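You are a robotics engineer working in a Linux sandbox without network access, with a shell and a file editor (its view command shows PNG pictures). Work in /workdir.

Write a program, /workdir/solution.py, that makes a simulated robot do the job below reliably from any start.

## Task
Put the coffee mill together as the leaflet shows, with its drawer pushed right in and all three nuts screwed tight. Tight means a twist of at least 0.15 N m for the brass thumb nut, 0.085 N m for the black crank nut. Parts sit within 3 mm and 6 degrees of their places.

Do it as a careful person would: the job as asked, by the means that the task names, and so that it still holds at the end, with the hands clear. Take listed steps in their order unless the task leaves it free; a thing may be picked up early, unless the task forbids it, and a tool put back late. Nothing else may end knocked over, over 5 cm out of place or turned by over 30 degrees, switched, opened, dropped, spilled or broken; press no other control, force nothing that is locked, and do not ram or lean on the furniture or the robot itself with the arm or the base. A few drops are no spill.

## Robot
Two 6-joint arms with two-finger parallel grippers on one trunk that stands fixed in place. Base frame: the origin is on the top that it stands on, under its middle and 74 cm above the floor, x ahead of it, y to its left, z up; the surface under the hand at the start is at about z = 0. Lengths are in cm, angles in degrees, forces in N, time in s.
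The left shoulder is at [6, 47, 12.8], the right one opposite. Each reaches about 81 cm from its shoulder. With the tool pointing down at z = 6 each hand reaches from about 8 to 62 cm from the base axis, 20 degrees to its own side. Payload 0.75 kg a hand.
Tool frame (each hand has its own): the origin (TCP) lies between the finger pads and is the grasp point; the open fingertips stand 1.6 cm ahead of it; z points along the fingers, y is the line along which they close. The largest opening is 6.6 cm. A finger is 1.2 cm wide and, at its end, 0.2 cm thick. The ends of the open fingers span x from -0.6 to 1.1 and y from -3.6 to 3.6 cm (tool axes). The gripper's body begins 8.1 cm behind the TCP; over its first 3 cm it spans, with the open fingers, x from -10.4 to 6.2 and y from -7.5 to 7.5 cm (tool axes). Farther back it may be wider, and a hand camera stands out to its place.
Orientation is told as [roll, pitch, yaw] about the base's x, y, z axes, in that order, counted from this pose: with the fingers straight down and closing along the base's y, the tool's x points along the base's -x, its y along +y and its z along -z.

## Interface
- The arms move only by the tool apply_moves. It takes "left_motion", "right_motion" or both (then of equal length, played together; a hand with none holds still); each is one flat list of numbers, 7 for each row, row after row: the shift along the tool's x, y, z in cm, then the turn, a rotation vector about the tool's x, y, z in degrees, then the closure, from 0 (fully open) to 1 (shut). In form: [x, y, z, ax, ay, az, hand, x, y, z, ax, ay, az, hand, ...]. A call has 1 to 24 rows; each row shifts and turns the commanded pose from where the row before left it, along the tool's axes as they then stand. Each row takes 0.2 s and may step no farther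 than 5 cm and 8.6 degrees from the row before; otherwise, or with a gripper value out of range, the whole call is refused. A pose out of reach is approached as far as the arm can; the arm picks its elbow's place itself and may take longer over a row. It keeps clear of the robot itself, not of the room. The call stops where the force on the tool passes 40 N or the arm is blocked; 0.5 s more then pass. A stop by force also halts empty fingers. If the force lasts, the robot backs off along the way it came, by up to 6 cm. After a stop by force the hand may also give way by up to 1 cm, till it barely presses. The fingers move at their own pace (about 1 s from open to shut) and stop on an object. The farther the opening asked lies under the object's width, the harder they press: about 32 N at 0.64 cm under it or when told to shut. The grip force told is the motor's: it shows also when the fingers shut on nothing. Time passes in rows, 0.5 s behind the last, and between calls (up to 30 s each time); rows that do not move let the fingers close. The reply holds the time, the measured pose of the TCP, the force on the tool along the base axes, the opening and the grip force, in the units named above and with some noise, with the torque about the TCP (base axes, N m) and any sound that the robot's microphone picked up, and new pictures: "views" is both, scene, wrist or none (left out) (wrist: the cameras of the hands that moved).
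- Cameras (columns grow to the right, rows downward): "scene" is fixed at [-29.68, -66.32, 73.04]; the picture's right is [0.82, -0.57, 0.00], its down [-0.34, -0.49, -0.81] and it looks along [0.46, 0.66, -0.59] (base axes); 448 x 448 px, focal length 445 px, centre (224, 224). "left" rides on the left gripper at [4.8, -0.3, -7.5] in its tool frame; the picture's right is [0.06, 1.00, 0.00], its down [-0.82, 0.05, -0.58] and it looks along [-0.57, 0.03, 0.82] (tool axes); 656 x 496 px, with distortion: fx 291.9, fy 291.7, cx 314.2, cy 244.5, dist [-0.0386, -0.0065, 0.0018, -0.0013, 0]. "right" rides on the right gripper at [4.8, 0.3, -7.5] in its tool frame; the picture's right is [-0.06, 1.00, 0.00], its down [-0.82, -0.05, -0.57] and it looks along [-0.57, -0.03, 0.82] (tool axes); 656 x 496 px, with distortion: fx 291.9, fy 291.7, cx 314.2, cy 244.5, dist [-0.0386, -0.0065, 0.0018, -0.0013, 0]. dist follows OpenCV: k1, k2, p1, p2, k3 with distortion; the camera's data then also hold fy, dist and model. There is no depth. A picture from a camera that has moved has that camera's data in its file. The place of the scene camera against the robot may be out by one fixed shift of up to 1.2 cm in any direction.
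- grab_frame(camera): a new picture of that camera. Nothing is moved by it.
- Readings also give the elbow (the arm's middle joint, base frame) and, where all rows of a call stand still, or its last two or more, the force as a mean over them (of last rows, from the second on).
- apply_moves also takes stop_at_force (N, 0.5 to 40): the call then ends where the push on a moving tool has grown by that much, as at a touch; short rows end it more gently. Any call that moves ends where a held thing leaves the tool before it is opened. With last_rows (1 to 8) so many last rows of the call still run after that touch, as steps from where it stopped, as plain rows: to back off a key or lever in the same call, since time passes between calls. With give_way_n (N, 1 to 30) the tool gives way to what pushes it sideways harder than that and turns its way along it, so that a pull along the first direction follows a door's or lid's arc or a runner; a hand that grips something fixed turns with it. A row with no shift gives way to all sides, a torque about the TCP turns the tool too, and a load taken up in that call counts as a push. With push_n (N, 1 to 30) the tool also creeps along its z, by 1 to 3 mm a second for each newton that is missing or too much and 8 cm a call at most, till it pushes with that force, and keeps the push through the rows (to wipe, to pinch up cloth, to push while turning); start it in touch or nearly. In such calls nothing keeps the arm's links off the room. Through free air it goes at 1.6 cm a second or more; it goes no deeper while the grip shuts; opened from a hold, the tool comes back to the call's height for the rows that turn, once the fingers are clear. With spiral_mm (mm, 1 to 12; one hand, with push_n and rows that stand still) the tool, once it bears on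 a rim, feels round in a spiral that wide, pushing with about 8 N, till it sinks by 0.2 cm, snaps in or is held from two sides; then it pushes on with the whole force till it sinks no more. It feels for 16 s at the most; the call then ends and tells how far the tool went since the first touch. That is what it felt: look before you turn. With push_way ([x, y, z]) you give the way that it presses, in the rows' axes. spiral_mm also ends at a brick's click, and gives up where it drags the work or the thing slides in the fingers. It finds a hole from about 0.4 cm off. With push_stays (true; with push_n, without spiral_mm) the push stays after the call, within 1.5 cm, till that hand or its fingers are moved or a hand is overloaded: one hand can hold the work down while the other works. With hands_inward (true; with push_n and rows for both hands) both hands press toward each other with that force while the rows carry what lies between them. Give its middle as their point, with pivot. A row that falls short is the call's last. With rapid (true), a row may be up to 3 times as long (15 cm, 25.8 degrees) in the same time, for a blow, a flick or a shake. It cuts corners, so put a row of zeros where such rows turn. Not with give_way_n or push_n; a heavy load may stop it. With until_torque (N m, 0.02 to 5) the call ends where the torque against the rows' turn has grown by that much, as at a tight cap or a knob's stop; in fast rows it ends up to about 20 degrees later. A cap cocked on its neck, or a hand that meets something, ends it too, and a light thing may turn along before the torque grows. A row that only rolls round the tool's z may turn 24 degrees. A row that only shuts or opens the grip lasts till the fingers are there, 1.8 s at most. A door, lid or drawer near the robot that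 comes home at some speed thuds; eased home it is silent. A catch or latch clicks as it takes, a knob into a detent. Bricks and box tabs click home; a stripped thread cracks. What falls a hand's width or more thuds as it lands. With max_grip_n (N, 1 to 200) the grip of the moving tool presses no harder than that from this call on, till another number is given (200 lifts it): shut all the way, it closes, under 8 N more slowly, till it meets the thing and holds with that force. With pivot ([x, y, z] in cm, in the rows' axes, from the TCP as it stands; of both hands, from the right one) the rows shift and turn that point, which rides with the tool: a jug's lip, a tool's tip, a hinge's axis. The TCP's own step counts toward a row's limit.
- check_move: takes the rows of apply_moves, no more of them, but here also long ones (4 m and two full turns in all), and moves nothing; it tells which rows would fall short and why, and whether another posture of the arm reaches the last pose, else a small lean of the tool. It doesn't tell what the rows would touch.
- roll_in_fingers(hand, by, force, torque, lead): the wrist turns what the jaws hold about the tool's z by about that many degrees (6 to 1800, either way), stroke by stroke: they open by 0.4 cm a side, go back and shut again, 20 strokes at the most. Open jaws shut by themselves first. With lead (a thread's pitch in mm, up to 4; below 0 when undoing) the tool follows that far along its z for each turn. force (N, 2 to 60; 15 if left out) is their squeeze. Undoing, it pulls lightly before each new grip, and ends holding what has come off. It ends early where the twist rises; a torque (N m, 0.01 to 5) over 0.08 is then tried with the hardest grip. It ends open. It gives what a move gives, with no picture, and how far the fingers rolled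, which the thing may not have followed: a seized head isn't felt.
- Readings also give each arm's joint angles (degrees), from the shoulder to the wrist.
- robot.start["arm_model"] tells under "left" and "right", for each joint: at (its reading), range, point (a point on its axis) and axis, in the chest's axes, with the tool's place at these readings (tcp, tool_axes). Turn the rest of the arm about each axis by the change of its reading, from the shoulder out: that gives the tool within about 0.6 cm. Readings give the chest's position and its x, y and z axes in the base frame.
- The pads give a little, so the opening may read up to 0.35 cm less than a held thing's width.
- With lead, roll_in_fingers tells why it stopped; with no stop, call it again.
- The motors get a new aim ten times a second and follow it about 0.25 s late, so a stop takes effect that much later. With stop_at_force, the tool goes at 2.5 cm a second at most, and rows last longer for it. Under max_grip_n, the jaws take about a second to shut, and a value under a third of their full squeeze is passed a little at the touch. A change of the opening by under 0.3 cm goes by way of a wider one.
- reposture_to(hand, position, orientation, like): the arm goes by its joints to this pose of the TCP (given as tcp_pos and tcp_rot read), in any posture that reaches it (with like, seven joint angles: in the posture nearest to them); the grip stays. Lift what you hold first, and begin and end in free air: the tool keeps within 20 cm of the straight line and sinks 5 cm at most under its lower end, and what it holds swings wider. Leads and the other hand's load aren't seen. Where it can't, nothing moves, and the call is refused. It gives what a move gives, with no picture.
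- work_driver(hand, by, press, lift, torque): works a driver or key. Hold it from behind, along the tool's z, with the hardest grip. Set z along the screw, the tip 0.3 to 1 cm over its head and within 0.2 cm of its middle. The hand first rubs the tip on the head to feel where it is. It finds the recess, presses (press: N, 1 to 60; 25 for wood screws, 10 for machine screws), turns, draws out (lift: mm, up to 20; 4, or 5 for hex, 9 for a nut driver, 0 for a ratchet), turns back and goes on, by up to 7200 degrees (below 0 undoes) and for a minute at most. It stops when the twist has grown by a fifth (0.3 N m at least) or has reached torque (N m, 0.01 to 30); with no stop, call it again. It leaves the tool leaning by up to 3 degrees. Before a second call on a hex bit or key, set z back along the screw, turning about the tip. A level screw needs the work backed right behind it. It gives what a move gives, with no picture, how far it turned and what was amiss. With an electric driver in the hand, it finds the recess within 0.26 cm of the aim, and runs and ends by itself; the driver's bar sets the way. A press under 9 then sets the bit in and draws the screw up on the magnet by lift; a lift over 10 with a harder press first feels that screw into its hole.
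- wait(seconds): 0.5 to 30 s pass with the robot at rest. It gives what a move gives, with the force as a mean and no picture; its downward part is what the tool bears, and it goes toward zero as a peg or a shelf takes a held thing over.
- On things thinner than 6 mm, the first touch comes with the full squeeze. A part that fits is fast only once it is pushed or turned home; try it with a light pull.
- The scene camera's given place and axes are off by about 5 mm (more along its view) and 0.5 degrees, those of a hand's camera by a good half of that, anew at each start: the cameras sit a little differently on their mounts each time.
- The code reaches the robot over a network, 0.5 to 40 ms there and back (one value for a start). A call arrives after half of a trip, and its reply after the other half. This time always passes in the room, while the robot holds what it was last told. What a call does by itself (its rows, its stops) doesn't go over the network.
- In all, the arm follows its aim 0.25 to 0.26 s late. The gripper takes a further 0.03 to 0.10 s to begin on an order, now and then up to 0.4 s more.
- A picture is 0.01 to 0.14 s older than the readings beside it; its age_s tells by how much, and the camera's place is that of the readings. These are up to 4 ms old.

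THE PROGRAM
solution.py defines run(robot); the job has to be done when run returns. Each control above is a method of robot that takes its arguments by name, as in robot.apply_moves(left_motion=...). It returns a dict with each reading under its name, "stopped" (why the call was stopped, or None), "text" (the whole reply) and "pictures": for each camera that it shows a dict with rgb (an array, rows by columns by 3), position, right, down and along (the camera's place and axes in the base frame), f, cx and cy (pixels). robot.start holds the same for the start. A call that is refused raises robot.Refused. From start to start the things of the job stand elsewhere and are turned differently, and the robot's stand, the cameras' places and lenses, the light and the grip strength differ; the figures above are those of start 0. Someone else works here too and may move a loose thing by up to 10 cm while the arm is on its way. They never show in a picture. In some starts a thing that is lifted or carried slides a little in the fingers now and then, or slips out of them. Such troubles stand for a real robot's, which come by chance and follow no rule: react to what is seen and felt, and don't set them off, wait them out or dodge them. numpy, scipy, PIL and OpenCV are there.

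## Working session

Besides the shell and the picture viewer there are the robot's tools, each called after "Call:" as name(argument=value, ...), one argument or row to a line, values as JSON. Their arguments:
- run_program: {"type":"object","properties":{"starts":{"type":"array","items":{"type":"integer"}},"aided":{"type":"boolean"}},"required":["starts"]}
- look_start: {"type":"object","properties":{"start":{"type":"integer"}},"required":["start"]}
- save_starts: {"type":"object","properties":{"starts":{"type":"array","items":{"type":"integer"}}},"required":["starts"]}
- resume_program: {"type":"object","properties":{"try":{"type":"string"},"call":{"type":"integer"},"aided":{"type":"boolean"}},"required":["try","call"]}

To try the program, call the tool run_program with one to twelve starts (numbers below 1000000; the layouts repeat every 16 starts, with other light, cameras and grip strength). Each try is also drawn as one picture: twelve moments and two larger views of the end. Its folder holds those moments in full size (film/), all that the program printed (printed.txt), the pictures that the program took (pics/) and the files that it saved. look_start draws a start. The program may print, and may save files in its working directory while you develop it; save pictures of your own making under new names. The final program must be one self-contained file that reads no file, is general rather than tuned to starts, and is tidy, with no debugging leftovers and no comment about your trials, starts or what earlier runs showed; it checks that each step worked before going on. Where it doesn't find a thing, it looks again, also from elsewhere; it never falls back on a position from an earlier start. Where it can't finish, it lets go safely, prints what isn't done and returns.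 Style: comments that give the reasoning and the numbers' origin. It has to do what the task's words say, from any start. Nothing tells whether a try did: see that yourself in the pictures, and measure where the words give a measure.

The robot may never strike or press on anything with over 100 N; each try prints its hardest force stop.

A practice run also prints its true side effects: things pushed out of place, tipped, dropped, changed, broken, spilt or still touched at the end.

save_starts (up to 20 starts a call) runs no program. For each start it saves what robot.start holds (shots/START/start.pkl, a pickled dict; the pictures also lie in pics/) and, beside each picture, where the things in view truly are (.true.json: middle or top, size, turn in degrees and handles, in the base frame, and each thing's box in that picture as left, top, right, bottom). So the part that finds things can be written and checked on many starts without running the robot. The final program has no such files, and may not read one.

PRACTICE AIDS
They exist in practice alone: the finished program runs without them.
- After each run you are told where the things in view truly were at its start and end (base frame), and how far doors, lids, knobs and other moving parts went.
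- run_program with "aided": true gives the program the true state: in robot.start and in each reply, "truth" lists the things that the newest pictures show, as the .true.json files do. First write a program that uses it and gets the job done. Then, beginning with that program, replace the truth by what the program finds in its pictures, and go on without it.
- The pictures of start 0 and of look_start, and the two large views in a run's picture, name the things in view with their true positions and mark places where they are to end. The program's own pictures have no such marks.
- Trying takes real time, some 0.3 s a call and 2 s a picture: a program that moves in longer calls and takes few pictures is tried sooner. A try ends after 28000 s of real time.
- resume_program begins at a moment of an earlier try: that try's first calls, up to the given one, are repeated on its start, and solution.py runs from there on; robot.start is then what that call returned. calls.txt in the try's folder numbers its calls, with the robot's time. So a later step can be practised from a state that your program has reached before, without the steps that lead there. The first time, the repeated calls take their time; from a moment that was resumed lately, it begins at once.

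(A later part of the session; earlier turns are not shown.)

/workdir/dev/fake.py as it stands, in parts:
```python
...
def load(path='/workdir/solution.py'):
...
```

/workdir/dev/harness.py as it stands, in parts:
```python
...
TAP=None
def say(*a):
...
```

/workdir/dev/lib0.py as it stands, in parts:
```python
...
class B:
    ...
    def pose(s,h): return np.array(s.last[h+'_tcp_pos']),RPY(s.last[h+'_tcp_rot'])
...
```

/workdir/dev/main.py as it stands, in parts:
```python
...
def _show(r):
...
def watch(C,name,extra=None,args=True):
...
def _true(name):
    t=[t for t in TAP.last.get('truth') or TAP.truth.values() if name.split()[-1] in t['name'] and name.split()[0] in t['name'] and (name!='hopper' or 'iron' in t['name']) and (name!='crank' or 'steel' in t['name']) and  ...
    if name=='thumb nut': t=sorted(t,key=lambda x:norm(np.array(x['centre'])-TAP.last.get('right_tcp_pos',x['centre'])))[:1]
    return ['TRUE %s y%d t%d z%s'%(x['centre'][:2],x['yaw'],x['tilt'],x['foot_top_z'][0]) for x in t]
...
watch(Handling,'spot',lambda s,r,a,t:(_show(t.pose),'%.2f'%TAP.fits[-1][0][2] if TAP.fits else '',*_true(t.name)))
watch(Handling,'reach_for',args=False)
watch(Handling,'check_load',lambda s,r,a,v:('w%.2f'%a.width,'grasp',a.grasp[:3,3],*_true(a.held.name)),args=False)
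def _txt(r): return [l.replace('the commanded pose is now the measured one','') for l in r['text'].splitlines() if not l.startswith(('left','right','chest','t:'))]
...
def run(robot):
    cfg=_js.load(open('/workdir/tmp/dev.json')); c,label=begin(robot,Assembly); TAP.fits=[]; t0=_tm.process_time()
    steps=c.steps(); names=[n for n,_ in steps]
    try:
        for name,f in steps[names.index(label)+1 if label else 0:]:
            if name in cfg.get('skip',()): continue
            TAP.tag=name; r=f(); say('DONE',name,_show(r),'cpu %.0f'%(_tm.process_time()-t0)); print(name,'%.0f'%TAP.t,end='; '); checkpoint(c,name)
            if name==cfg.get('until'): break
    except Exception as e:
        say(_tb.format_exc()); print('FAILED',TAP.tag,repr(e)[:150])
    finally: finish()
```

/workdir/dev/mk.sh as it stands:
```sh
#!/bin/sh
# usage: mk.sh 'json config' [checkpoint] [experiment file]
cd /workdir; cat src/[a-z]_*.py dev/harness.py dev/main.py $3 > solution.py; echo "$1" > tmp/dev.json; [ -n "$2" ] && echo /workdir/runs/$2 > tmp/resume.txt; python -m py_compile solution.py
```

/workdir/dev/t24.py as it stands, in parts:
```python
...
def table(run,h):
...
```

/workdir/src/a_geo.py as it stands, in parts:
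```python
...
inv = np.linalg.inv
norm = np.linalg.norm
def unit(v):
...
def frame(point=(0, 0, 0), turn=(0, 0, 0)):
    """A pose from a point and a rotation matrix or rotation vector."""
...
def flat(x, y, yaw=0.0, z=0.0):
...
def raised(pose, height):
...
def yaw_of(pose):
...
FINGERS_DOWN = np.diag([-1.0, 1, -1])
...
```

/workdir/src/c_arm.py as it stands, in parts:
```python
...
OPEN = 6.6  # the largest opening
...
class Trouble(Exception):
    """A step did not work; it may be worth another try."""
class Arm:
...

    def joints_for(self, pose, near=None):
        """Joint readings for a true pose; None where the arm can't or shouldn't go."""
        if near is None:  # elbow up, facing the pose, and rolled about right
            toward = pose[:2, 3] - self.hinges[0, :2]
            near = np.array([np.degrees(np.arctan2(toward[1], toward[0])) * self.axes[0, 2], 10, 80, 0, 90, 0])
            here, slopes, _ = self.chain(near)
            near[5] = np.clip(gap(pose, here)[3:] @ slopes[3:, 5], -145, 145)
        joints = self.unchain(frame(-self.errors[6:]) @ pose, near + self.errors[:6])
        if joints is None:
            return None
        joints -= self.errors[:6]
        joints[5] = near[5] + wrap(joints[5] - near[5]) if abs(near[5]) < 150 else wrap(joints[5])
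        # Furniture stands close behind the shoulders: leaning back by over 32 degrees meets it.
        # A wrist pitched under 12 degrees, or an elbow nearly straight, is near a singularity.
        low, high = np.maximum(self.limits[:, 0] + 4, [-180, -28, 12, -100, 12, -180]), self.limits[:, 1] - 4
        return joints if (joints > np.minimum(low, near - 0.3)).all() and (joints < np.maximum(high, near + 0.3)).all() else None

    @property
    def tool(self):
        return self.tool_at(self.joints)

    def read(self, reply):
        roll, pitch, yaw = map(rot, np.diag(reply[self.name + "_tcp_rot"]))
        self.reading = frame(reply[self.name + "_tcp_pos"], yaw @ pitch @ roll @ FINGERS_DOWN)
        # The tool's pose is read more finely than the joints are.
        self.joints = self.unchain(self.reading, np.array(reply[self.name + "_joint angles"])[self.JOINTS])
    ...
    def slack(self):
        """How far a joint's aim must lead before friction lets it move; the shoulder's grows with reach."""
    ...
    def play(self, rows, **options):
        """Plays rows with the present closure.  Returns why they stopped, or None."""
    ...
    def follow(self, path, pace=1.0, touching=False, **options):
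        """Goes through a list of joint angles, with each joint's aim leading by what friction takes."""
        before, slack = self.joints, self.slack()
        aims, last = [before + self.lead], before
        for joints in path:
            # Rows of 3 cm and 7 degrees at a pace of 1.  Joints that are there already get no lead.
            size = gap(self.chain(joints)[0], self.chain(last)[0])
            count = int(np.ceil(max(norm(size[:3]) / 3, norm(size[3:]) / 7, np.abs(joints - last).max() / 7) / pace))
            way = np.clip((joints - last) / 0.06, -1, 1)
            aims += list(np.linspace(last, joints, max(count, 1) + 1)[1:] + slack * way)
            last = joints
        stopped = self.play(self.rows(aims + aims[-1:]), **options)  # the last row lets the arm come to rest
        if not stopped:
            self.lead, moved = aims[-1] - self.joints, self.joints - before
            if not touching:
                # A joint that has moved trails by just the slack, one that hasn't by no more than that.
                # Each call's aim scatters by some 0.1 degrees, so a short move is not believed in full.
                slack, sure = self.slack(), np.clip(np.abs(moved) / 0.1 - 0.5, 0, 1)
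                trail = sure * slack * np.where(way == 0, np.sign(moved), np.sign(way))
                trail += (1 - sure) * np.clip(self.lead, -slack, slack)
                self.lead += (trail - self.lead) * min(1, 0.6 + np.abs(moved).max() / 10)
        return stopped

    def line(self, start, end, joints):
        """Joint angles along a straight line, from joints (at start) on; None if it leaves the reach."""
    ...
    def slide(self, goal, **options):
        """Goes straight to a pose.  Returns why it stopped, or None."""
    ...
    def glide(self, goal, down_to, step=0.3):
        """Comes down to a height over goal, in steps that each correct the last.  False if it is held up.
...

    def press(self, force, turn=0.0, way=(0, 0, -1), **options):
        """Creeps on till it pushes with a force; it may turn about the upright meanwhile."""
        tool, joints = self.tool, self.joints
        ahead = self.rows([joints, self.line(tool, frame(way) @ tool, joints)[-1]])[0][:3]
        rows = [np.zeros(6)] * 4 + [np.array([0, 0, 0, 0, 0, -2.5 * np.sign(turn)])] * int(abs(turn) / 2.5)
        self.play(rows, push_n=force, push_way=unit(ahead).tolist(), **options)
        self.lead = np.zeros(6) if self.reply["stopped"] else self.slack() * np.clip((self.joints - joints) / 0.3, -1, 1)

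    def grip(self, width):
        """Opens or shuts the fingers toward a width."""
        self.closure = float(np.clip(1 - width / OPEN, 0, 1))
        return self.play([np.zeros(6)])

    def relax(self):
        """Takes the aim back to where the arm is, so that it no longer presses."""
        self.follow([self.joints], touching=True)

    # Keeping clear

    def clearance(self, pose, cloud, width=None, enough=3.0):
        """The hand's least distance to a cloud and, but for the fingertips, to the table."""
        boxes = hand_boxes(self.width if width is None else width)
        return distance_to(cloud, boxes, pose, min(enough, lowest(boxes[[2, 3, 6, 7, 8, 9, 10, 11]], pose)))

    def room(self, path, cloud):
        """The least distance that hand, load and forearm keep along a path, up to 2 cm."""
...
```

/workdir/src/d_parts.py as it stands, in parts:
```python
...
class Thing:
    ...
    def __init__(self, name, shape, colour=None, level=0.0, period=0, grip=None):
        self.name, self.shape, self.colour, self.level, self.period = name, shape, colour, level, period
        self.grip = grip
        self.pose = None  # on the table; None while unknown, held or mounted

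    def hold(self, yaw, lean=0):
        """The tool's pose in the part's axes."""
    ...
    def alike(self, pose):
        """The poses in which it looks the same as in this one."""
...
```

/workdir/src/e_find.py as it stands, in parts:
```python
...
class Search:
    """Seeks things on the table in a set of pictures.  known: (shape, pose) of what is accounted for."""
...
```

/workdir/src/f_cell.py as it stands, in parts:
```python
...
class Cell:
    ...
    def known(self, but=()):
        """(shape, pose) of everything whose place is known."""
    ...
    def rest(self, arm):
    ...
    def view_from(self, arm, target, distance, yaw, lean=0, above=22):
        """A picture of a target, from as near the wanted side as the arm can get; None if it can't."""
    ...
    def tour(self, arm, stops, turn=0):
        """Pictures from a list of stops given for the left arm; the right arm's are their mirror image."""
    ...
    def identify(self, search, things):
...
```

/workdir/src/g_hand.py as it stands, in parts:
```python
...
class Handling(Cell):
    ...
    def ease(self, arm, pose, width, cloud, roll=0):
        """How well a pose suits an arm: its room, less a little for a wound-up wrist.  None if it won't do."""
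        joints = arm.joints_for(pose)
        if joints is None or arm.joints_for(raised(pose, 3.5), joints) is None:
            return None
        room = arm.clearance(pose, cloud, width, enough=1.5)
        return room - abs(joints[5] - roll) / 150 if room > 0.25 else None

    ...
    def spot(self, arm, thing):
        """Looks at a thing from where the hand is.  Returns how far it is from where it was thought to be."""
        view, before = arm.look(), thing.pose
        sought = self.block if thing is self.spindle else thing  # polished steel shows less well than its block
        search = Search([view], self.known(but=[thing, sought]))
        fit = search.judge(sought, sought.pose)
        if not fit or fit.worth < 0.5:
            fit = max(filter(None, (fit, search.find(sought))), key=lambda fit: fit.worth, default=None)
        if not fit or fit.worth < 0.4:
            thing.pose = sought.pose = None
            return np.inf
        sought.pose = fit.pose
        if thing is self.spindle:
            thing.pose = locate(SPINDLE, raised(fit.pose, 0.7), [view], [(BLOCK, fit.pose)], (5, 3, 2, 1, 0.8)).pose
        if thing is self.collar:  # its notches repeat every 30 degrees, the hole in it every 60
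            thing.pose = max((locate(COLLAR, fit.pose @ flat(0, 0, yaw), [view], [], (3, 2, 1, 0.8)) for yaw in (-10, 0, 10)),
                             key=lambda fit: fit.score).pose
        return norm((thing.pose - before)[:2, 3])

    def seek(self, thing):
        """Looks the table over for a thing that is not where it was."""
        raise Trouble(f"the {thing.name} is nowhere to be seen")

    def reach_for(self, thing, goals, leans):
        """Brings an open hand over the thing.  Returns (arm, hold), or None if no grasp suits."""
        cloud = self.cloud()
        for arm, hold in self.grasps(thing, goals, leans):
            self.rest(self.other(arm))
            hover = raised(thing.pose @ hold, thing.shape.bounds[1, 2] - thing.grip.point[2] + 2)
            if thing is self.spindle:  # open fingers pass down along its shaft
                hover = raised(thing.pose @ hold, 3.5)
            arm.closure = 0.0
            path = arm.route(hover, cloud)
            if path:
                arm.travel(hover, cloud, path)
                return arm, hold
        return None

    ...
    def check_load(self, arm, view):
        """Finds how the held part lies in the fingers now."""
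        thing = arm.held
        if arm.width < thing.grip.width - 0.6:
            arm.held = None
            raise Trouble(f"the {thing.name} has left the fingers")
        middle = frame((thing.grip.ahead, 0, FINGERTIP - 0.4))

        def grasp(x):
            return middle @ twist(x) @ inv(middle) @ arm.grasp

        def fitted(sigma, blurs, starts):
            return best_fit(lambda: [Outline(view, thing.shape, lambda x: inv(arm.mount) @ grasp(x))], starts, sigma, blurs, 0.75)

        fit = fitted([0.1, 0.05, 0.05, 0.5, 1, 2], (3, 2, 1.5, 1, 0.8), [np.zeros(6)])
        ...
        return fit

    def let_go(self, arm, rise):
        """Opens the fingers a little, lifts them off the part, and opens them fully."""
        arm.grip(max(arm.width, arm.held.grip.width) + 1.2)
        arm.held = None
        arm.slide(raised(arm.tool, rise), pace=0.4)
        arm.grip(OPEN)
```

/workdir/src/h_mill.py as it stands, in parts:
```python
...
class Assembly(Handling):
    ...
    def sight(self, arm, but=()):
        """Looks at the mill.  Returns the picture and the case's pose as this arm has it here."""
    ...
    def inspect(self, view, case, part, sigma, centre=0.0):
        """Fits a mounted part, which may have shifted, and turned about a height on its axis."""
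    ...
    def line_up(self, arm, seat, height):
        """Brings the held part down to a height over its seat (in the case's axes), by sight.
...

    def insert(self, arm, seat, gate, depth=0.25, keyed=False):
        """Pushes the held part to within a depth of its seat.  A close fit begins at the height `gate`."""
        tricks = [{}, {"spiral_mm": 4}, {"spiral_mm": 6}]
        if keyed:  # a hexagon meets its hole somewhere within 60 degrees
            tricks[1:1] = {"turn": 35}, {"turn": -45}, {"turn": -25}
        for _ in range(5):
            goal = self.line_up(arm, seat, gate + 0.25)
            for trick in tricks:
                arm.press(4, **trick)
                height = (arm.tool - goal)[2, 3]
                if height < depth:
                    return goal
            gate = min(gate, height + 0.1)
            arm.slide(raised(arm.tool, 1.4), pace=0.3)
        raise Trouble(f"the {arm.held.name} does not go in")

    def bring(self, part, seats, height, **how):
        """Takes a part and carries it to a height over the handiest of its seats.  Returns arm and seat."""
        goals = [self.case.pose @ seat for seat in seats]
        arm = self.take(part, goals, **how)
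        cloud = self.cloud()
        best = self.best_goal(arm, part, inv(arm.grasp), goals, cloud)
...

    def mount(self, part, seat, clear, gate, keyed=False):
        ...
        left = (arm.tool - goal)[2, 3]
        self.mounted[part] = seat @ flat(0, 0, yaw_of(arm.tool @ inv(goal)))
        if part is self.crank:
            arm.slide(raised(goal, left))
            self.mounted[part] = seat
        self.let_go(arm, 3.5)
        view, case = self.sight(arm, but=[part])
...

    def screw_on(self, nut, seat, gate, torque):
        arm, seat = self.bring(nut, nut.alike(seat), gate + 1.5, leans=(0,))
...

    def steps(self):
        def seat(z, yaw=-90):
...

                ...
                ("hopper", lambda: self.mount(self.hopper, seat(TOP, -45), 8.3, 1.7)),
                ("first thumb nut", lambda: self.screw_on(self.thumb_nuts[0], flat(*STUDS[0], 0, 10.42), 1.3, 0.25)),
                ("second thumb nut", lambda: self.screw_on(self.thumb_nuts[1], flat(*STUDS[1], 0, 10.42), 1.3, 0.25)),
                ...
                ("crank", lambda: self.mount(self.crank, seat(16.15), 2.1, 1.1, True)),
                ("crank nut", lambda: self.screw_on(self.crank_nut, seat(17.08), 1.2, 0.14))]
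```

```bash
cd /workdir; cat > dev/tr.sh <<'E'
#!/bin/sh
# tr.sh run from to [pattern]
r=$(echo $1 | sed 's/s/_start/'); awk -v a=$2 -v b=$3 '/^\[[0-9]+ /{n=substr($1,2)+0} n>=a&&n<=b' /workdir/runs/$r/trace.txt | grep -v '^  \|Traceback\|CHECKP' | grep -E "${4:-.}" | sed 's/  */ /g; s/\[ /[/g; s/the left tool went since the first touch/went/; s/the right tool went since the first touch/went/; s/stopped in row [0-9]* (.* hand): //; s/it sank and bears again, or is held from two sides/SANK/' | cut -c1-${W:-190}
E
chmod +x dev/tr.sh; dev/tr.sh 017s4 60 300 'glide|press|RIF|DONE|line_up|Troub'
```

```text
[60 64] DONE survey None cpu 22
[69 90] glide -> True (1.1, 1.5) [-0.03 0.07 1.15 0.2 -0.06 -0.05] F [-0. -1. 4.]
[74 94] glide -> True (0,) [0.04 -0.08 -0. -0.04 -0.09 -0.19] F [-0. -1. 4.]
[84 104] glide -> True (3.9,) [-0.01 -0.01 3.82 0.2 0.07 -0.2 ] F [3. -10. 2.] TRUE [18.5, 2.1] y-91 t0 z10.2
[84 104] line_up -> (18.47 1.76 13.82 y-76.0 t0.7)
[86 105] glide -> True (2.5, 1.2) [0.05 -0.07 2.59 -0.04 -0.11 0.3 ] F [2. -11. 1.] TRUE [18.6, 2.1] y-90 t0 z8.9
[90 109] glide -> True (1.35,) [0. 0.03 1.45 0.02 -0.05 -0.05] F [0. -5. 2.] TRUE [18.5, 2.1] y-91 t0 z7.8
[90 109] line_up -> (18.46 1.73 13.88 y-76.0 t0.9)
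[91 110] press -> None {} (18.41 1.72 14.51 y-76.0 t0.8) F [1. -4. 2.] TRUE [18.5, 2.1] y-91 t1 z7.0 []
[92 128] press -> None {'spiral_mm': 4} (18.66 1.18 13.60 y-76.7 t0.9) F [-5. 9. 8.] TRUE [18.7, 1.5] y-89 t5 z6.3 ['went: [0.21, -0.5, -0.18]']
[96 132] DONE spindle -0.28 fit 0.65/270 [0.01 -0.03 -0.11 0.26 0.1 0.31] cpu 26
[103 140] glide -> True (1.1, 1.5) [0.03 0.08 1.06 0.05 0.05 -0.01] F [0. -1. 4.]
[108 143] glide -> True (0,) [0.01 0.09 0.01 0.32 -0.02 0.23] F [0. -1. 5.]
[121 157] glide -> True (10.0,) [-0.03 0.01 10.01 -0.05 0.08 -0.03] F [4. -12. 3.] TRUE [18.7, 2.1] y-84 t1 z18.5
[121 157] line_up -> (18.60 1.93 11.70 y-74.6 t1.1)
[128 164] glide -> True (2.8, 1.2) [0.04 0.03 2.72 0.02 -0.2 -0.22] F [-0. -2. 3.] TRUE [18.7, 2.2] y-84 t1 z11.2
[133 168] glide -> True (1.65,) [-0. 0. 1.54 0.17 0.15 -0. ] F [-0. 2. 1.] TRUE [18.5, 2.1] y-84 t0 z10.0
[133 168] line_up -> (18.47 1.86 11.69 y-74.5 t0.7)
[134 169] press -> None {} (18.44 1.80 12.48 y-74.5 t0.5) F [0. -2. 4.] TRUE [18.5, 2.0] y-84 t0 z9.3 []
[135 187] press -> None {'spiral_mm': 4} (18.33 2.07 11.76 y-72.5 t1.2) F [-0. -2. 8.] TRUE [18.5, 2.1] y-87 t1 z8.6 ['went: [-0.13, 0.31, 0.0]']
[139 191] DONE ring burr 0.07 fit 0.80/375 [-0.03 0.05 0.11 -0.61 -0.03 -0. ] cpu 29
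[147 200] glide -> True (1.1, 1.5) [0.01 -0.1 1.14 0.05 0.06 0.1 ] F [1. -1. 4.]
[152 204] glide -> True (0,) [-0.02 0.03 0.06 0.08 0.04 0.17] F [2. 0. 4.]
[167 221] glide -> True (8.600000000000001,) [0. 0.02 8.53 -0.03 -0.02 -0.04] F [6. -20. 3.] TRUE [18.7, 2.0] y135 t0 z18.4
[167 221] line_up -> (18.46 1.85 14.61 y-120.3 t0.4)
[172 226] glide -> True (3.0999999999999996, 1.2) [0.15 0.04 3.01 0.12 -0.31 0.06] F [2. -12. 1.] TRUE [18.9, 2.1] y135 t0 z12.9
[179 233] glide -> True (1.95,) [0.07 -0.08 1.9 -0.31 0.01 0.08] F [0. 1. -1.] TRUE [18.7, 2.0] y135 t0 z11.7
[186 239] glide -> True (1.95,) [-0.04 0.03 1.7 0.06 -0.03 0.01] F [2. -9. 1.] TRUE [18.6, 2.1] y135 t0 z11.6
[186 239] line_up -> (18.35 1.84 14.62 y-120.2 t0.7)
[187 241] press -> None {} (18.29 1.84 15.62 y-120.2 t0.8) F [0. -7. 2.] TRUE [18.6, 2.0] y135 t0 z10.8 []
[188 259] press -> None {'spiral_mm': 4} (18.08 1.90 14.54 y-122.9 t1.7) F [2. 3. -1.] TRUE [18.4, 2.1] y135 t0 z10.0 ['went: [-0.22, 0.04, -0.18]']
[192 263] DONE hopper -0.08 fit 0.79/833 [-0.1 -0.04 0.08 -0.59 -0.51 3.2 ] cpu 35
[200 274] glide -> True (1.1, 1.5) [0.02 0.01 1.12 -0.38 -0.07 0.12] F [0. -2. 4.]
[206 279] glide -> True (0,) [0.03 0.14 -0.04 0.49 0.03 -0.05] F [-1. 15. 0.]
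[222 299] glide -> True (1.55,) [0.1 0. 1.54 -0.01 -0.27 0.07] F [1. -3. 3.] TRUE [-1.1, -18.9] y-72 t0 z0.0
[230 307] glide -> True (1.55,) [0.05 0.04 1.52 -0.03 -0.29 0.02] F [0. -3. 4.] TRUE [-1.1, -18.9] y-72 t0 z0.0
[230 307] line_up -> (12.46 7.39 13.05 y152.8 t2.3)
[231 308] press -> None {} (12.50 7.43 14.43 y152.8 t2.8) F [-1. -3. 12.] TRUE [-1.1, -18.9] y-72 t0 z0.0 []
[232 317] press -> None {'spiral_mm': 4} (12.75 7.63 13.80 y152.1 t3.0) F [0. -1. 0.] TRUE [-1.1, -18.9] y-72 t0 z0.0 ['went: [0.24, 0.23, -0.65]', 'SANK; ']
[233 333] RIF [0.31 0.26 0.76] 3.170 -124.989 ['fingers rolled: 180.0', 'strokes: 2'] TRUE [-1.1, -18.9] y-72 t0 z0.0 TRUE [18.5, 2.0] y-88 t0 z6.3
[234 370] RIF [0.29 0.24 0.66] 6.610 -123.195 ['fingers rolled: 360.0', 'strokes: 3'] TRUE [-1.1, -18.9] y-72 t0 z0.0 TRUE [18.5, 2.0] y-88 t0 z6.3
[235 433] RIF [0.36 0.06 -0.54] 6.610 -172.863 ['fingers rolled: 211.0', 'strokes: 3'] TRUE [-1.1, -18.9] y-72 t0 z0.0 TRUE [18.5, 2.0] y-88 t0 z6.3
[236 498] RIF [-0.11 0.11 -0.64] 6.580 -157.828 ['fingers rolled: 340.0', 'strokes: 4'] TRUE [-1.1, -18.9] y-72 t0 z0.0 TRUE [18.2, 1.5] y-87 t0 z6.3
[237 561] RIF [-0.11 -0.73 -0.8 ] 6.620 -170.663 ['fingers rolled: 171.0', 'strokes: 3'] TRUE [-1.1, -18.9] y-72 t0 z0.0 TRUE [18.2, 1.4] y-87 t0 z6.3
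[241 564] DONE first thumb nut fit 0.63/151 [-0.02 -0.1 0.47 3.99 -0.57 0.21] cpu 43
```

```bash
cd /workdir; python dev/calls.py 017s4 229 241 'thumb' | cut -c1-200; tail -12 runs/017_start4/trace.txt | grep -v '\^\^' | cut -c1-150; python - <<'E'
import pickle
D=pickle.load(open('/workdir/runs/017_start4/log.pkl','rb'))
for c in D['calls']:
    if c[0] in (232,233,234,235,236,237): print(c[4]['right_joint angles'],c[4]['t'],c[4].get('heard'))
E
python dev/show.py 017s4:215,223,241 017s0:-1
```

```text
229 apply 2 [12.44  6.75 14.69] [ 1. -2.  3.] [ 0.26  0.1  -0.01] 1.98 ([12.6, 7.4, 13.3], 2, 11.9) ([-1.1, -18.9, 1.3], 0, 0.0) 
230 apply 2 [12.59  6.75 14.55] [ 0. -3.  4.] [0.26 0.13 0.03] 1.98 ([12.7, 7.4, 13.1], 2, 11.8) ([-1.1, -18.9, 1.3], 0, 0.0) 
231 apply 4 [12.58  6.75 14.41] [-1. -3. 12.] [0.41 0.12 0.05] 1.98 ([12.7, 7.4, 13.0], 2, 11.6) ([-1.1, -18.9, 1.3], 0, 0.0) 
232 apply 4 [12.83  6.95 13.78] [ 0. -1.  0.] [0.01 0.02 0.02] 1.98 ([12.9, 7.6, 12.4], 0, 11.1) ([-1.1, -18.9, 1.3], 0, 0.0) stopped in row 4 (left hand): it sank and bears again, or is held from two
233 roll_ 0 [12.85  6.97 13.79] [0. 0. 1.] [ 0.21 -0.04  0.01] 3.17 ([12.9, 7.6, 12.4], 0, 11.1) ([-1.1, -18.9, 1.3], 0, 0.0) 
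234 roll_ 0 [12.83  6.95 13.69] [-1.  4. -2.] [ 0.02 -0.01 -0.02] 6.61 ([12.9, 7.6, 12.3], 0, 11.0) ([-1.1, -18.9, 1.3], 0, 0.0) 
235 roll_ 0 [12.88  6.76 12.5 ] [-1.  1.  0.] [ 0.06 -0.11 -0.02] 6.61 ([12.9, 7.6, 12.2], 0, 10.9) ([-1.1, -18.9, 1.3], 0, 0.0) 
236 roll_ 0 [12.4   6.82 12.39] [ 1. -3.  0.] [-0.18 -0.09 -0.02] 6.58 ([12.5, 7.0, 12.1], 0, 10.8) ([-1.1, -18.9, 1.3], 0, 0.0) 
237 roll_ 0 [12.39  5.97 12.23] [0. 3. 0.] [-0.23  0.08  0.  ] 6.62 ([12.4, 6.8, 12.1], 0, 10.8) ([-1.1, -18.9, 1.3], 0, 0.0) 
238 apply 1 [12.39  5.98 12.22] [-2.  4.  0.] [-0.24  0.07  0.01] 6.62 ([12.4, 6.8, 12.1], 0, 10.8) ([-1.1, -18.9, 1.3], 0, 0.0) 
239 apply 5 [12.36  6.06 15.41] [ 1. -3. -4.] [-0.21 -0.01 -0.04] 6.62 ([12.4, 6.8, 12.1], 0, 10.8) ([-1.1, -18.9, 1.3], 0, 0.0) 
240 apply 1 [12.36  6.06 15.45] [-0. -4. -5.] [-0.21  0.03 -0.01] 6.62 ([12.4, 6.8, 12.1], 0, 10.8) ([-1.1, -18.9, 1.3], 0, 0.0) 
241 grab_ 0 [] [] [] None ([12.4, 6.8, 12.1], 0, 10.8) ([-1.1, -18.9, 1.3], 0, 0.0) 
  File "solution.py", line 567, in play
    self.reply = self.robot.apply_moves(**self.motion(rows[first:first + 24]), **options)
  File "solution.py", line 1413, in call
    o=f(**k); s.n+=1; s.note(o); s.calls.append((s.n,name,s.tag,k,{a:b for a,b in o.items() if a not in('pictures',)}))
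Refused: row 3 steps farther than a row can; nothing moved

[13.7, -21.8, 0.0, 115.1, -2.3, 88.2, -2.4] 317.3 None
[13.7, -21.8, 0.0, 115.1, -2.3, 88.2, -2.4] 332.6 None
[13.7, -21.8, 0.0, 115.1, -2.3, 88.2, -2.4] 369.7 None
[13.7, -21.8, 0.0, 115.1, -2.3, 88.2, -2.3] 432.7 None
[13.7, -21.8, 0.0, 115.1, -2.3, 88.2, -2.3] 497.6 None
[13.7, -21.8, 0.0, 115.1, -2.3, 88.2, -2.3] 561.3 None
```

View /workdir/tmp/m.png

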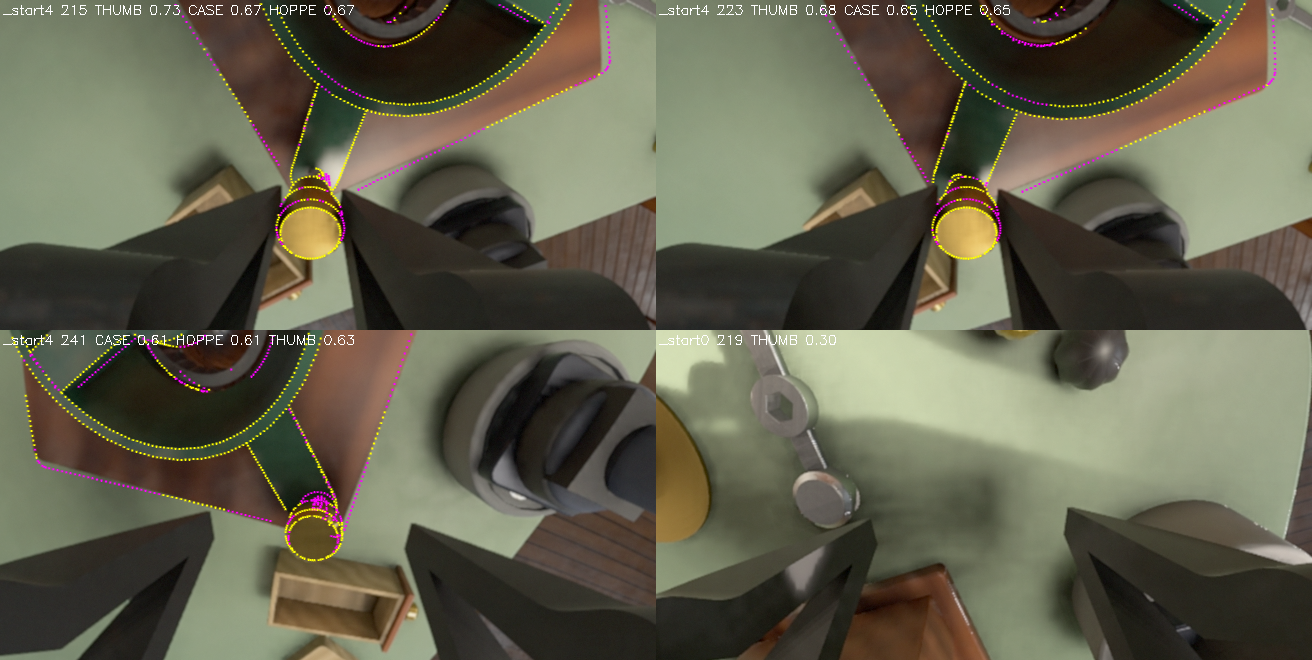

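```bash
cd /workdir; python - <<'E'
p='src/c_arm.py'; s=open(p).read()
old=s[s.index("            # Rows of 3 cm and 7 degrees at a pace of 1."):s.index("            last = joints\n")]
new='''            # Rows of 3 cm and 7 degrees at a pace of 1.  Joints that are there already get no lead.
            sizes = np.abs(self.rows(np.linspace(last, joints, 5))).reshape(4, 2, 3)
            count = int(np.ceil(4 * (norm(sizes, axis=2) / [3, 7]).max() / pace))
            way = np.clip((joints - last) / 0.06, -1, 1)
            aims += list(np.linspace(last, joints, max(count, 1) + 1)[1:] + slack * way)
'''
s=s.replace(old,new)
s=s.replace('''    def joints_for(self, pose, near=None):
        """Joint readings for a true pose; None where the arm can't or shouldn't go."""
''','''    def joints_for(self, pose, near=None):
        """Joint readings for a true pose; None where the arm can't or shouldn't go.

        A new plan (near: None) leaves 3 degrees more to spare, for the corrections that will follow.
        """
        spare = 3 if near is None else 0
''')
old=s[s.index("        # Furniture stands close behind"):s.index("    @property")]
new='''        # Furniture stands close behind the shoulders: leaning back by over 32 degrees meets it.
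        # A wrist pitched under 10 degrees, or an elbow nearly straight, is near a singularity.
        low = np.minimum(np.maximum(self.limits[:, 0] + 2, [-180, -30, 10, -100, 10, -180]) + spare, near - 0.3)
        high = np.maximum(self.limits[:, 1] - 2 - spare, near + 0.3)
        return joints if (joints > low).all() and (joints < high).all() else None

'''
s=s.replace(old,new)
old=s[s.index("    def press("):s.index("    def grip(")]
new='''    def press(self, force, distance=0.0, turn=0.0, way=(0, 0, -1), **options):
        """Creeps on, for about a distance at most, till it pushes with a force; it may roll meanwhile."""
        tool, joints = self.tool, self.joints
        ahead = self.rows([joints, self.line(tool, frame(way) @ tool, joints)[-1]])[0][:3]
        rows = [np.zeros(6)] * int(np.clip(4 + distance / 0.2, 4, 24))
        if turn:
            rows = [np.array([0, 0, 0, 0, 0, turn / 22])] * 22 + [np.zeros(6)] * 2
        self.play(rows, push_n=force, push_way=unit(ahead).tolist(), **options)
        self.lead = np.zeros(6) if self.reply["stopped"] else self.slack() * np.clip((self.joints - joints) / 0.3, -1, 1)

    def roll(self, angle, descent=0.0, step=22, **options):
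        """Turns the last joint alone, which nothing else follows.  Returns why it stopped, or None."""
        count = int(np.ceil(abs(angle) / step))
        if descent and not options:
            self.slide(raised(self.tool, -descent))
        return self.play([np.array([0, 0, 0, 0, 0, angle / count])] * count + [np.zeros(6)], **options)

'''
s=s.replace(old,new)
s=s[:s.index("    def relax(")]+s[s.index("    # Keeping clear"):]
open(p,'w').write(s)

p='src/g_hand.py'; s=open(p).read()
old=s[s.index("    def seek("):s.index("    def reach_for(")]
new='''    def seek(self, thing):
        """Looks for a thing that is not where it was: round that place first, then all over the table."""
        sought = self.block if thing is self.spindle else thing
        near = sorted(self.arms, key=lambda arm: norm(arm.hinges[0, :2] - thing.last_seen))
        target = (*thing.last_seen, 0)
        heading = np.degrees(np.arctan2(*(thing.last_seen - near[0].hinges[0, :2])[::-1]))
        self.rest(near[1])
        views = []
        for look in (lambda: [self.view_from(near[0], target, 29, heading + turn, above=16) for turn in (-45, 45)],
                     lambda: self.tour(near[0], self.SIDE_STOPS), lambda: self.tour(near[1], self.SIDE_STOPS),
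                     lambda: self.tour(near[0], self.SIDE_STOPS, 40), lambda: self.tour(near[1], self.SIDE_STOPS, 40)):
            views = views[-8:] + [view for view in look() if view]
            self.identify(Search(views, self.known(but=[thing, sought])), [sought])
            if thing.pose is not None:
                return
        raise Trouble(f"the {thing.name} is nowhere to be seen")

'''
s=s.replace(old,new)
s=s.replace("""            thing.pose = sought.pose = None
""","""            thing.pose = sought.pose = None
            thing.last_seen = before[:2, 3]
""")
s=s.replace("""            arm.held = None
            raise Trouble(f"the {thing.name} has left the fingers")""","""            arm.held, thing.last_seen = None, arm.tool[:2, 3]
            raise Trouble(f"the {thing.name} has left the fingers")""")
s=s.replace("""        arm.grip(max(arm.width, arm.held.grip.width) + 1.2)
        arm.held = None
""","""        arm.grip(min(arm.width + 1.4, OPEN))
        arm.held = None
""")
s=s.replace("        if joints is None or arm.joints_for(raised(pose, 3.5), joints) is None:","        if joints is None or arm.joints_for(raised(pose, 3.5)) is None:")
open(p,'w').write(s)

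p='src/d_parts.py'; s=open(p).read()
s=s.replace("""        self.pose = None  # on the table; None while unknown, held or mounted
""","""        self.pose = None  # on the table; None while unknown, held or mounted
        self.last_seen = np.array([15.0, 0.0])
""")
open(p,'w').write(s)

p='src/h_mill.py'; s=open(p).read()
old=s[s.index("    def insert("):s.index("    def bring(")]
new='''    def insert(self, arm, seat, gate, depth=0.25, keyed=False):
        """Pushes the held part to within a depth of its seat.  A close fit begins at the height `gate`."""
        tricks = [{}, {"spiral_mm": 4}, {"spiral_mm": 6}]
        if keyed:  # a hexagon meets its hole somewhere within 60 degrees
            tricks[1:1] = {"turn": 40}, {"turn": -45}, {"turn": -30}
        for _ in range(5):
            goal = self.line_up(arm, seat, gate + 0.25)
            height = gate
            for trick in tricks:
                sinking = True
                while sinking:
                    arm.press(4, height, **trick)
                    before, height, trick = height, (arm.tool - goal)[2, 3], {}
                    if height < depth:
                        return goal
                    sinking = height < before - 0.3
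            gate = min(gate, height + 0.1)
            arm.slide(raised(arm.tool, 1.4), pace=0.3)
        raise Trouble(f"the {arm.held.name} does not go in")

'''
s=s.replace(old,new)
s=s.replace("""        self.mounted[part] = seat @ flat(0, 0, yaw_of(arm.tool @ inv(goal)))
        if part is self.crank:
            arm.slide(raised(goal, left))
            self.mounted[part] = seat
""","""        self.mounted[part] = seat
        if keyed:  # the spindle turns along
            arm.slide(raised(goal, left), pace=0.4)
""")
old=s[s.index("    def screw_on("):s.index("    def steps(")]
new='''    def centre_on(self, arm, nut, height):
        """Puts the open hand, wound back, round a nut that stands at a height over its seat."""
        seat = self.mounted[nut]
        arm.roll(-160 - arm.joints[5])
        for _ in range(3):
            axis = self.sight(arm)[1] @ seat
            goal = axis @ nut.hold(yaw_of(inv(axis) @ arm.tool @ frame(turn=FINGERS_DOWN)))
            if (arm.tool - goal)[2, 3] < height + 0.8:
                arm.slide(raised(goal, height + 1.2))
            arm.glide(goal, height)
            if norm((arm.tool - goal)[:2, 3]) < 0.1:
                break
        return goal

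    def screw_on(self, nut, seat, gate, start, torque):
        """Sets a nut on its thread, which takes it at the height `start`, and turns it till it is tight."""
        arm, seat = self.bring(nut, nut.alike(seat), gate + 1.5, leans=(0,))
        self.insert(arm, seat, gate, start + 0.2)
        self.mounted[nut] = seat
        self.let_go(arm, 1.2, 0.9)
        goal = self.centre_on(arm, nut, start)
        for stroke in range(14):
            arm.grip(0)
            arm.slide(raised(arm.tool, -0.1))
            stopped = arm.roll(160 - arm.joints[5], until_torque=0.1)
            say("STROKE", (arm.tool - goal)[:3, 3], arm.width, arm.joints[5], arm.torque, arm.force.round(), _txt(arm.reply), *_true(nut.name), *_true("spindle"), *_true("case"))
            if stopped:
                for _ in range(12):
                    arm.roll(2.5)
                    say("  TWIST", arm.joints[5], arm.torque[2], *_true(nut.name), *_true("spindle"), *_true("case"), _txt(arm.reply))
                    if abs(arm.torque[2]) > torque:
                        break
                break
            arm.grip(nut.grip.width + 0.9)
            arm.roll(-160 - arm.joints[5])
        self.let_go(arm, 3.5)
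        view, case = self.sight(arm)
        return self.inspect(view, case, nut, [0.04, 0.04, 0.4, 1, 1, 2])

'''
s=s.replace(old,new)
s=s.replace("1.3, 0.25)","1.3, 0.7, 0.25)").replace("1.2, 0.14)","1.2, 0.7, 0.14)")
open(p,'w').write(s)
p='src/g_hand.py'; s=open(p).read()
old=s[s.index("    def let_go("):]
new='''    def let_go(self, arm, rise, play=1.4):
        """Opens the fingers by some play and lifts them off the part."""
        arm.grip(arm.width + play)
        arm.held = None
        arm.slide(raised(arm.tool, rise), pace=0.4)


'''
s=s.replace(old,new)
open(p,'w').write(s)
p='src/c_arm.py'; s=open(p).read()
s=s.replace("def roll(self, angle, descent=0.0, step=22, **options):","def roll(self, angle, **options):").replace("abs(angle) / step))","abs(angle) / 22))").replace("""        if descent and not options:
            self.slide(raised(self.tool, -descent))
""","").replace("Turns the last joint alone, which nothing else follows.","Turns the last joint alone.")
open(p,'w').write(s)
p='dev/main.py'; s=open(p).read()
s=s.replace("""key=lambda x:norm(np.array(x['centre'])-TAP.last.get('right_tcp_pos',x['centre'])))[:1]""","""key=lambda x:min(norm(np.array(x['centre'])-a.tool[:3,3]) for a in TAP.cell.arms))[:1]""").replace("TAP.fits=[]; t0","TAP.fits=[]; TAP.cell=c; t0")
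s=s.replace("watch(Handling,'reach_for',args=False)","watch(Handling,'reach_for',args=False)\nwatch(Handling,'seek',lambda s,r,t:(_show(t.pose),*_true(t.name)))")
open(p,'w').write(s)
E
grep -n "closure" src/*.py | cut -c1-140
```

```text
src/c_arm.py:91:        self.closure = 0.0
src/c_arm.py:191:        return {self.name + "_motion": [float(value) for row in rows for value in (*row, self.closure)]}
src/c_arm.py:201:        """Plays rows with the present closure.  Returns why they stopped, or None."""
src/c_arm.py:281:        self.closure = float(np.clip(1 - width / OPEN, 0, 1))
src/g_hand.py:79:            arm.closure = 0.0
src/g_hand.py:101:            arm.closure = max(0.0, 1 - (thing.grip.width + 1.8) / OPEN)
```

```bash
cd /workdir; python - <<'E'
p='src/h_mill.py'; s=open(p).read()
s=s.replace("""        self.let_go(arm, 3.5)
        view, case = self.sight(arm, but=[part])
        fit = self.inspect(view, case, part, [0.04, 0.04, 0.2, 2, 2, 2])
""","""        self.let_go(arm, 3.5)
        arm.grip(OPEN)
        view, case = self.sight(arm, but=[part])
        fit = self.inspect(view, case, part, [0.05, 0.05, 0.2, 2, 2, 1])
        if part in (self.hopper, self.cover):  # later fits lean on these, so their play must be known
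            self.mounted[part] = flat(*fit.pose[:2, 3], yaw_of(fit.pose), seat[2, 3])
""")
s=s.replace("""        self.let_go(arm, 3.5)
        view, case = self.sight(arm)
""","""        self.let_go(arm, 3.5)
        arm.grip(OPEN)
        view, case = self.sight(arm)
""")
open(p,'w').write(s)
E
dev/mk.sh '{}'
```

```text
(no output)
```

Call:
run_program(
  starts=[0,1,6],
  aided=true,
)

```text
start 0: the program ran to its end; ended at 932 s after 657 calls; force stops 0; side effects: none; picture: runs/018_start0/film.png
truly, at the start (base frame, cm): small grounds drawer middle [9.1, 15.6, 2.4], turned -88.0 degrees; steel burr spindle middle [1.5, 29.5, 6.6], turned -79.0 degrees; grey ring burr middle [12.3, 27.6, 1.1], turned -86.0 degrees; green iron hopper middle [27.8, 21.8, 2.0], turned -92.0 degrees; white bearing bush middle [14.3, -25.2, 1.0], turned -126.0 degrees; brass hopper cover middle [23.4, -15.8, 0.6], turned -102.0 degrees; black notched collar middle [18.8, -30.9, 0.5], turned -74.0 degrees; balanced steel crank middle [13.9, -15.5, 1.6], turned -98.0 degrees; brass thumb nut middle [8.4, -8.2, 1.3], turned -90.0 degrees; brass thumb nut middle [-2.2, -17.1, 1.3], turned -64.0 degrees; black crank nut middle [2.6, -12.1, 1.0], turned -107.0 degrees; leaflet middle [41.2, -26.6, 13.3], turned -93.0 degrees
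truly, at the end (base frame, cm): small grounds drawer middle [9.1, 15.6, 2.4], turned -88.0 degrees; steel burr spindle middle [17.7, 1.6, 12.2], turned -25.0 degrees; grey ring burr middle [17.6, 1.6, 9.7], turned -83.0 degrees; green iron hopper middle [17.6, 1.5, 12.0], turned 138.0 degrees; white bearing bush middle [17.7, 1.5, 14.2], turned 80.0 degrees; brass hopper cover middle [17.6, 1.5, 14.6], turned -87.0 degrees; black notched collar middle [17.7, 1.6, 15.7], turned -134.0 degrees; balanced steel crank middle [17.0, 0.8, 17.6], turned -135.0 degrees; brass thumb nut middle [11.7, 6.9, 11.8], turned 83.0 degrees; brass thumb nut middle [23.5, -3.7, 11.8], turned -49.0 degrees; black crank nut middle [17.7, 1.6, 18.6], turned -90.0 degrees; cherry mill case middle [17.6, 1.6, 5.9], turned -87.0 degrees; beech spindle block middle [1.5, 29.5, 0.9], turned -79.0 degrees; leaflet middle [41.2, -26.6, 13.3], turned -93.0 degrees
survey 67; spindle 132; ring burr 176; hopper 221; first thumb nut 367; second thumb nut 501; bush 550; cover 609; collar 656; crank 711; crank nut 932;

start 1: the program ran to its end; ended at 163 s after 128 calls; force stops 0; side effects: none; picture: runs/018_start1/film.png
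truly, at the start (base frame, cm): small grounds drawer middle [10.5, 16.7, 2.4], turned -90.0 degrees; steel burr spindle middle [1.1, 28.6, 6.6], turned -66.0 degrees; green iron hopper middle [23.8, 22.7, 2.0], turned -95.0 degrees; white bearing bush middle [20.2, -20.6, 1.0], turned -92.0 degrees; brass hopper cover middle [23.8, -13.1, 0.6], turned -86.0 degrees; black notched collar middle [20.5, -26.7, 0.5], turned -92.0 degrees; balanced steel crank middle [15.8, -16.8, 1.6], turned -87.0 degrees; brass thumb nut middle [9.2, -11.1, 1.3], turned -103.0 degrees; brass thumb nut middle [6.2, -18.8, 1.3], turned -110.0 degrees; black crank nut middle [2.5, -28.1, 1.0], turned -71.0 degrees; leaflet middle [41.1, -31.1, 13.3], turned -88.0 degrees
truly, at the end (base frame, cm): small grounds drawer middle [10.5, 16.7, 2.4], turned -90.0 degrees; steel burr spindle middle [18.5, 2.0, 12.2], turned 113.0 degrees; grey ring burr middle [10.7, 34.2, 1.1], turned -93.0 degrees; green iron hopper middle [23.8, 22.7, 2.0], turned -95.0 degrees; white bearing bush middle [20.2, -20.6, 1.0], turned -92.0 degrees; brass hopper cover middle [23.8, -13.1, 0.6], turned -86.0 degrees; black notched collar middle [20.5, -26.7, 0.5], turned -92.0 degrees; balanced steel crank middle [15.8, -16.8, 1.6], turned -87.0 degrees; brass thumb nut middle [9.2, -11.1, 1.3], turned -103.0 degrees; brass thumb nut middle [6.2, -18.8, 1.3], turned -110.0 degrees; black crank nut middle [2.5, -28.1, 1.0], turned -71.0 degrees; beech spindle block middle [1.1, 28.7, 0.9], turned -66.0 degrees; leaflet middle [41.1, -31.1, 13.3], turned -88.0 degrees; cherry mill case middle [18.5, 2.0, 5.9], turned -90.0 degrees
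survey 74; spindle 144; FAILED ring burr Trouble('the ring burr has left the fingers')

start 6: the program ran to its end; ended at 876 s after 641 calls; force stops 0; side effects: none; picture: runs/018_start6/film.png
truly, at the start (base frame, cm): small grounds drawer middle [9.3, 17.4, 2.4], turned -118.0 degrees; grey ring burr middle [14.5, 28.9, 1.1], turned -112.0 degrees; green iron hopper middle [37.7, 9.8, 2.0], turned -101.0 degrees; white bearing bush middle [7.1, -23.3, 1.0], turned -108.0 degrees; brass hopper cover middle [24.0, -16.7, 0.6], turned -96.0 degrees; black notched collar middle [23.8, -29.6, 0.5], turned -99.0 degrees; balanced steel crank middle [15.7, -17.8, 1.6], turned -93.0 degrees; brass thumb nut middle [9.0, -14.0, 1.3], turned -74.0 degrees; brass thumb nut middle [1.5, -20.2, 1.3], turned -117.0 degrees; black crank nut middle [0.1, -26.7, 1.0], turned -56.0 degrees; leaflet middle [40.7, -31.7, 13.3], turned -92.0 degrees
truly, at the end (base frame, cm): small grounds drawer middle [9.3, 17.4, 2.4], turned -118.0 degrees; steel burr spindle middle [18.3, 1.9, 12.2], turned 7.0 degrees; grey ring burr middle [18.2, 1.9, 9.7], turned -113.0 degrees; green iron hopper middle [18.2, 1.9, 12.0], turned 135.0 degrees; white bearing bush middle [18.2, 1.9, 14.2], turned 143.0 degrees; brass hopper cover middle [18.2, 1.9, 14.6], turned -83.0 degrees; black notched collar middle [18.3, 1.9, 15.7], turned -100.0 degrees; balanced steel crank middle [17.8, 1.0, 17.7], turned -116.0 degrees; brass thumb nut middle [12.7, 7.5, 11.8], turned -32.0 degrees; brass thumb nut middle [23.8, -3.7, 11.8], turned -92.0 degrees; black crank nut middle [18.3, 1.9, 18.3], turned -90.0 degrees; cherry mill case middle [18.2, 1.9, 5.9], turned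 -90.0 degrees; beech spindle block middle [-1.0, 29.8, 0.9], turned -105.0 degrees; leaflet middle [40.7, -31.7, 13.3], turned -92.0 degrees
survey 63; spindle 128; ring burr 171; hopper 234; first thumb nut 365; second thumb nut 480; bush 522; cover 568; collar 605; crank 644; crank nut 876;
```

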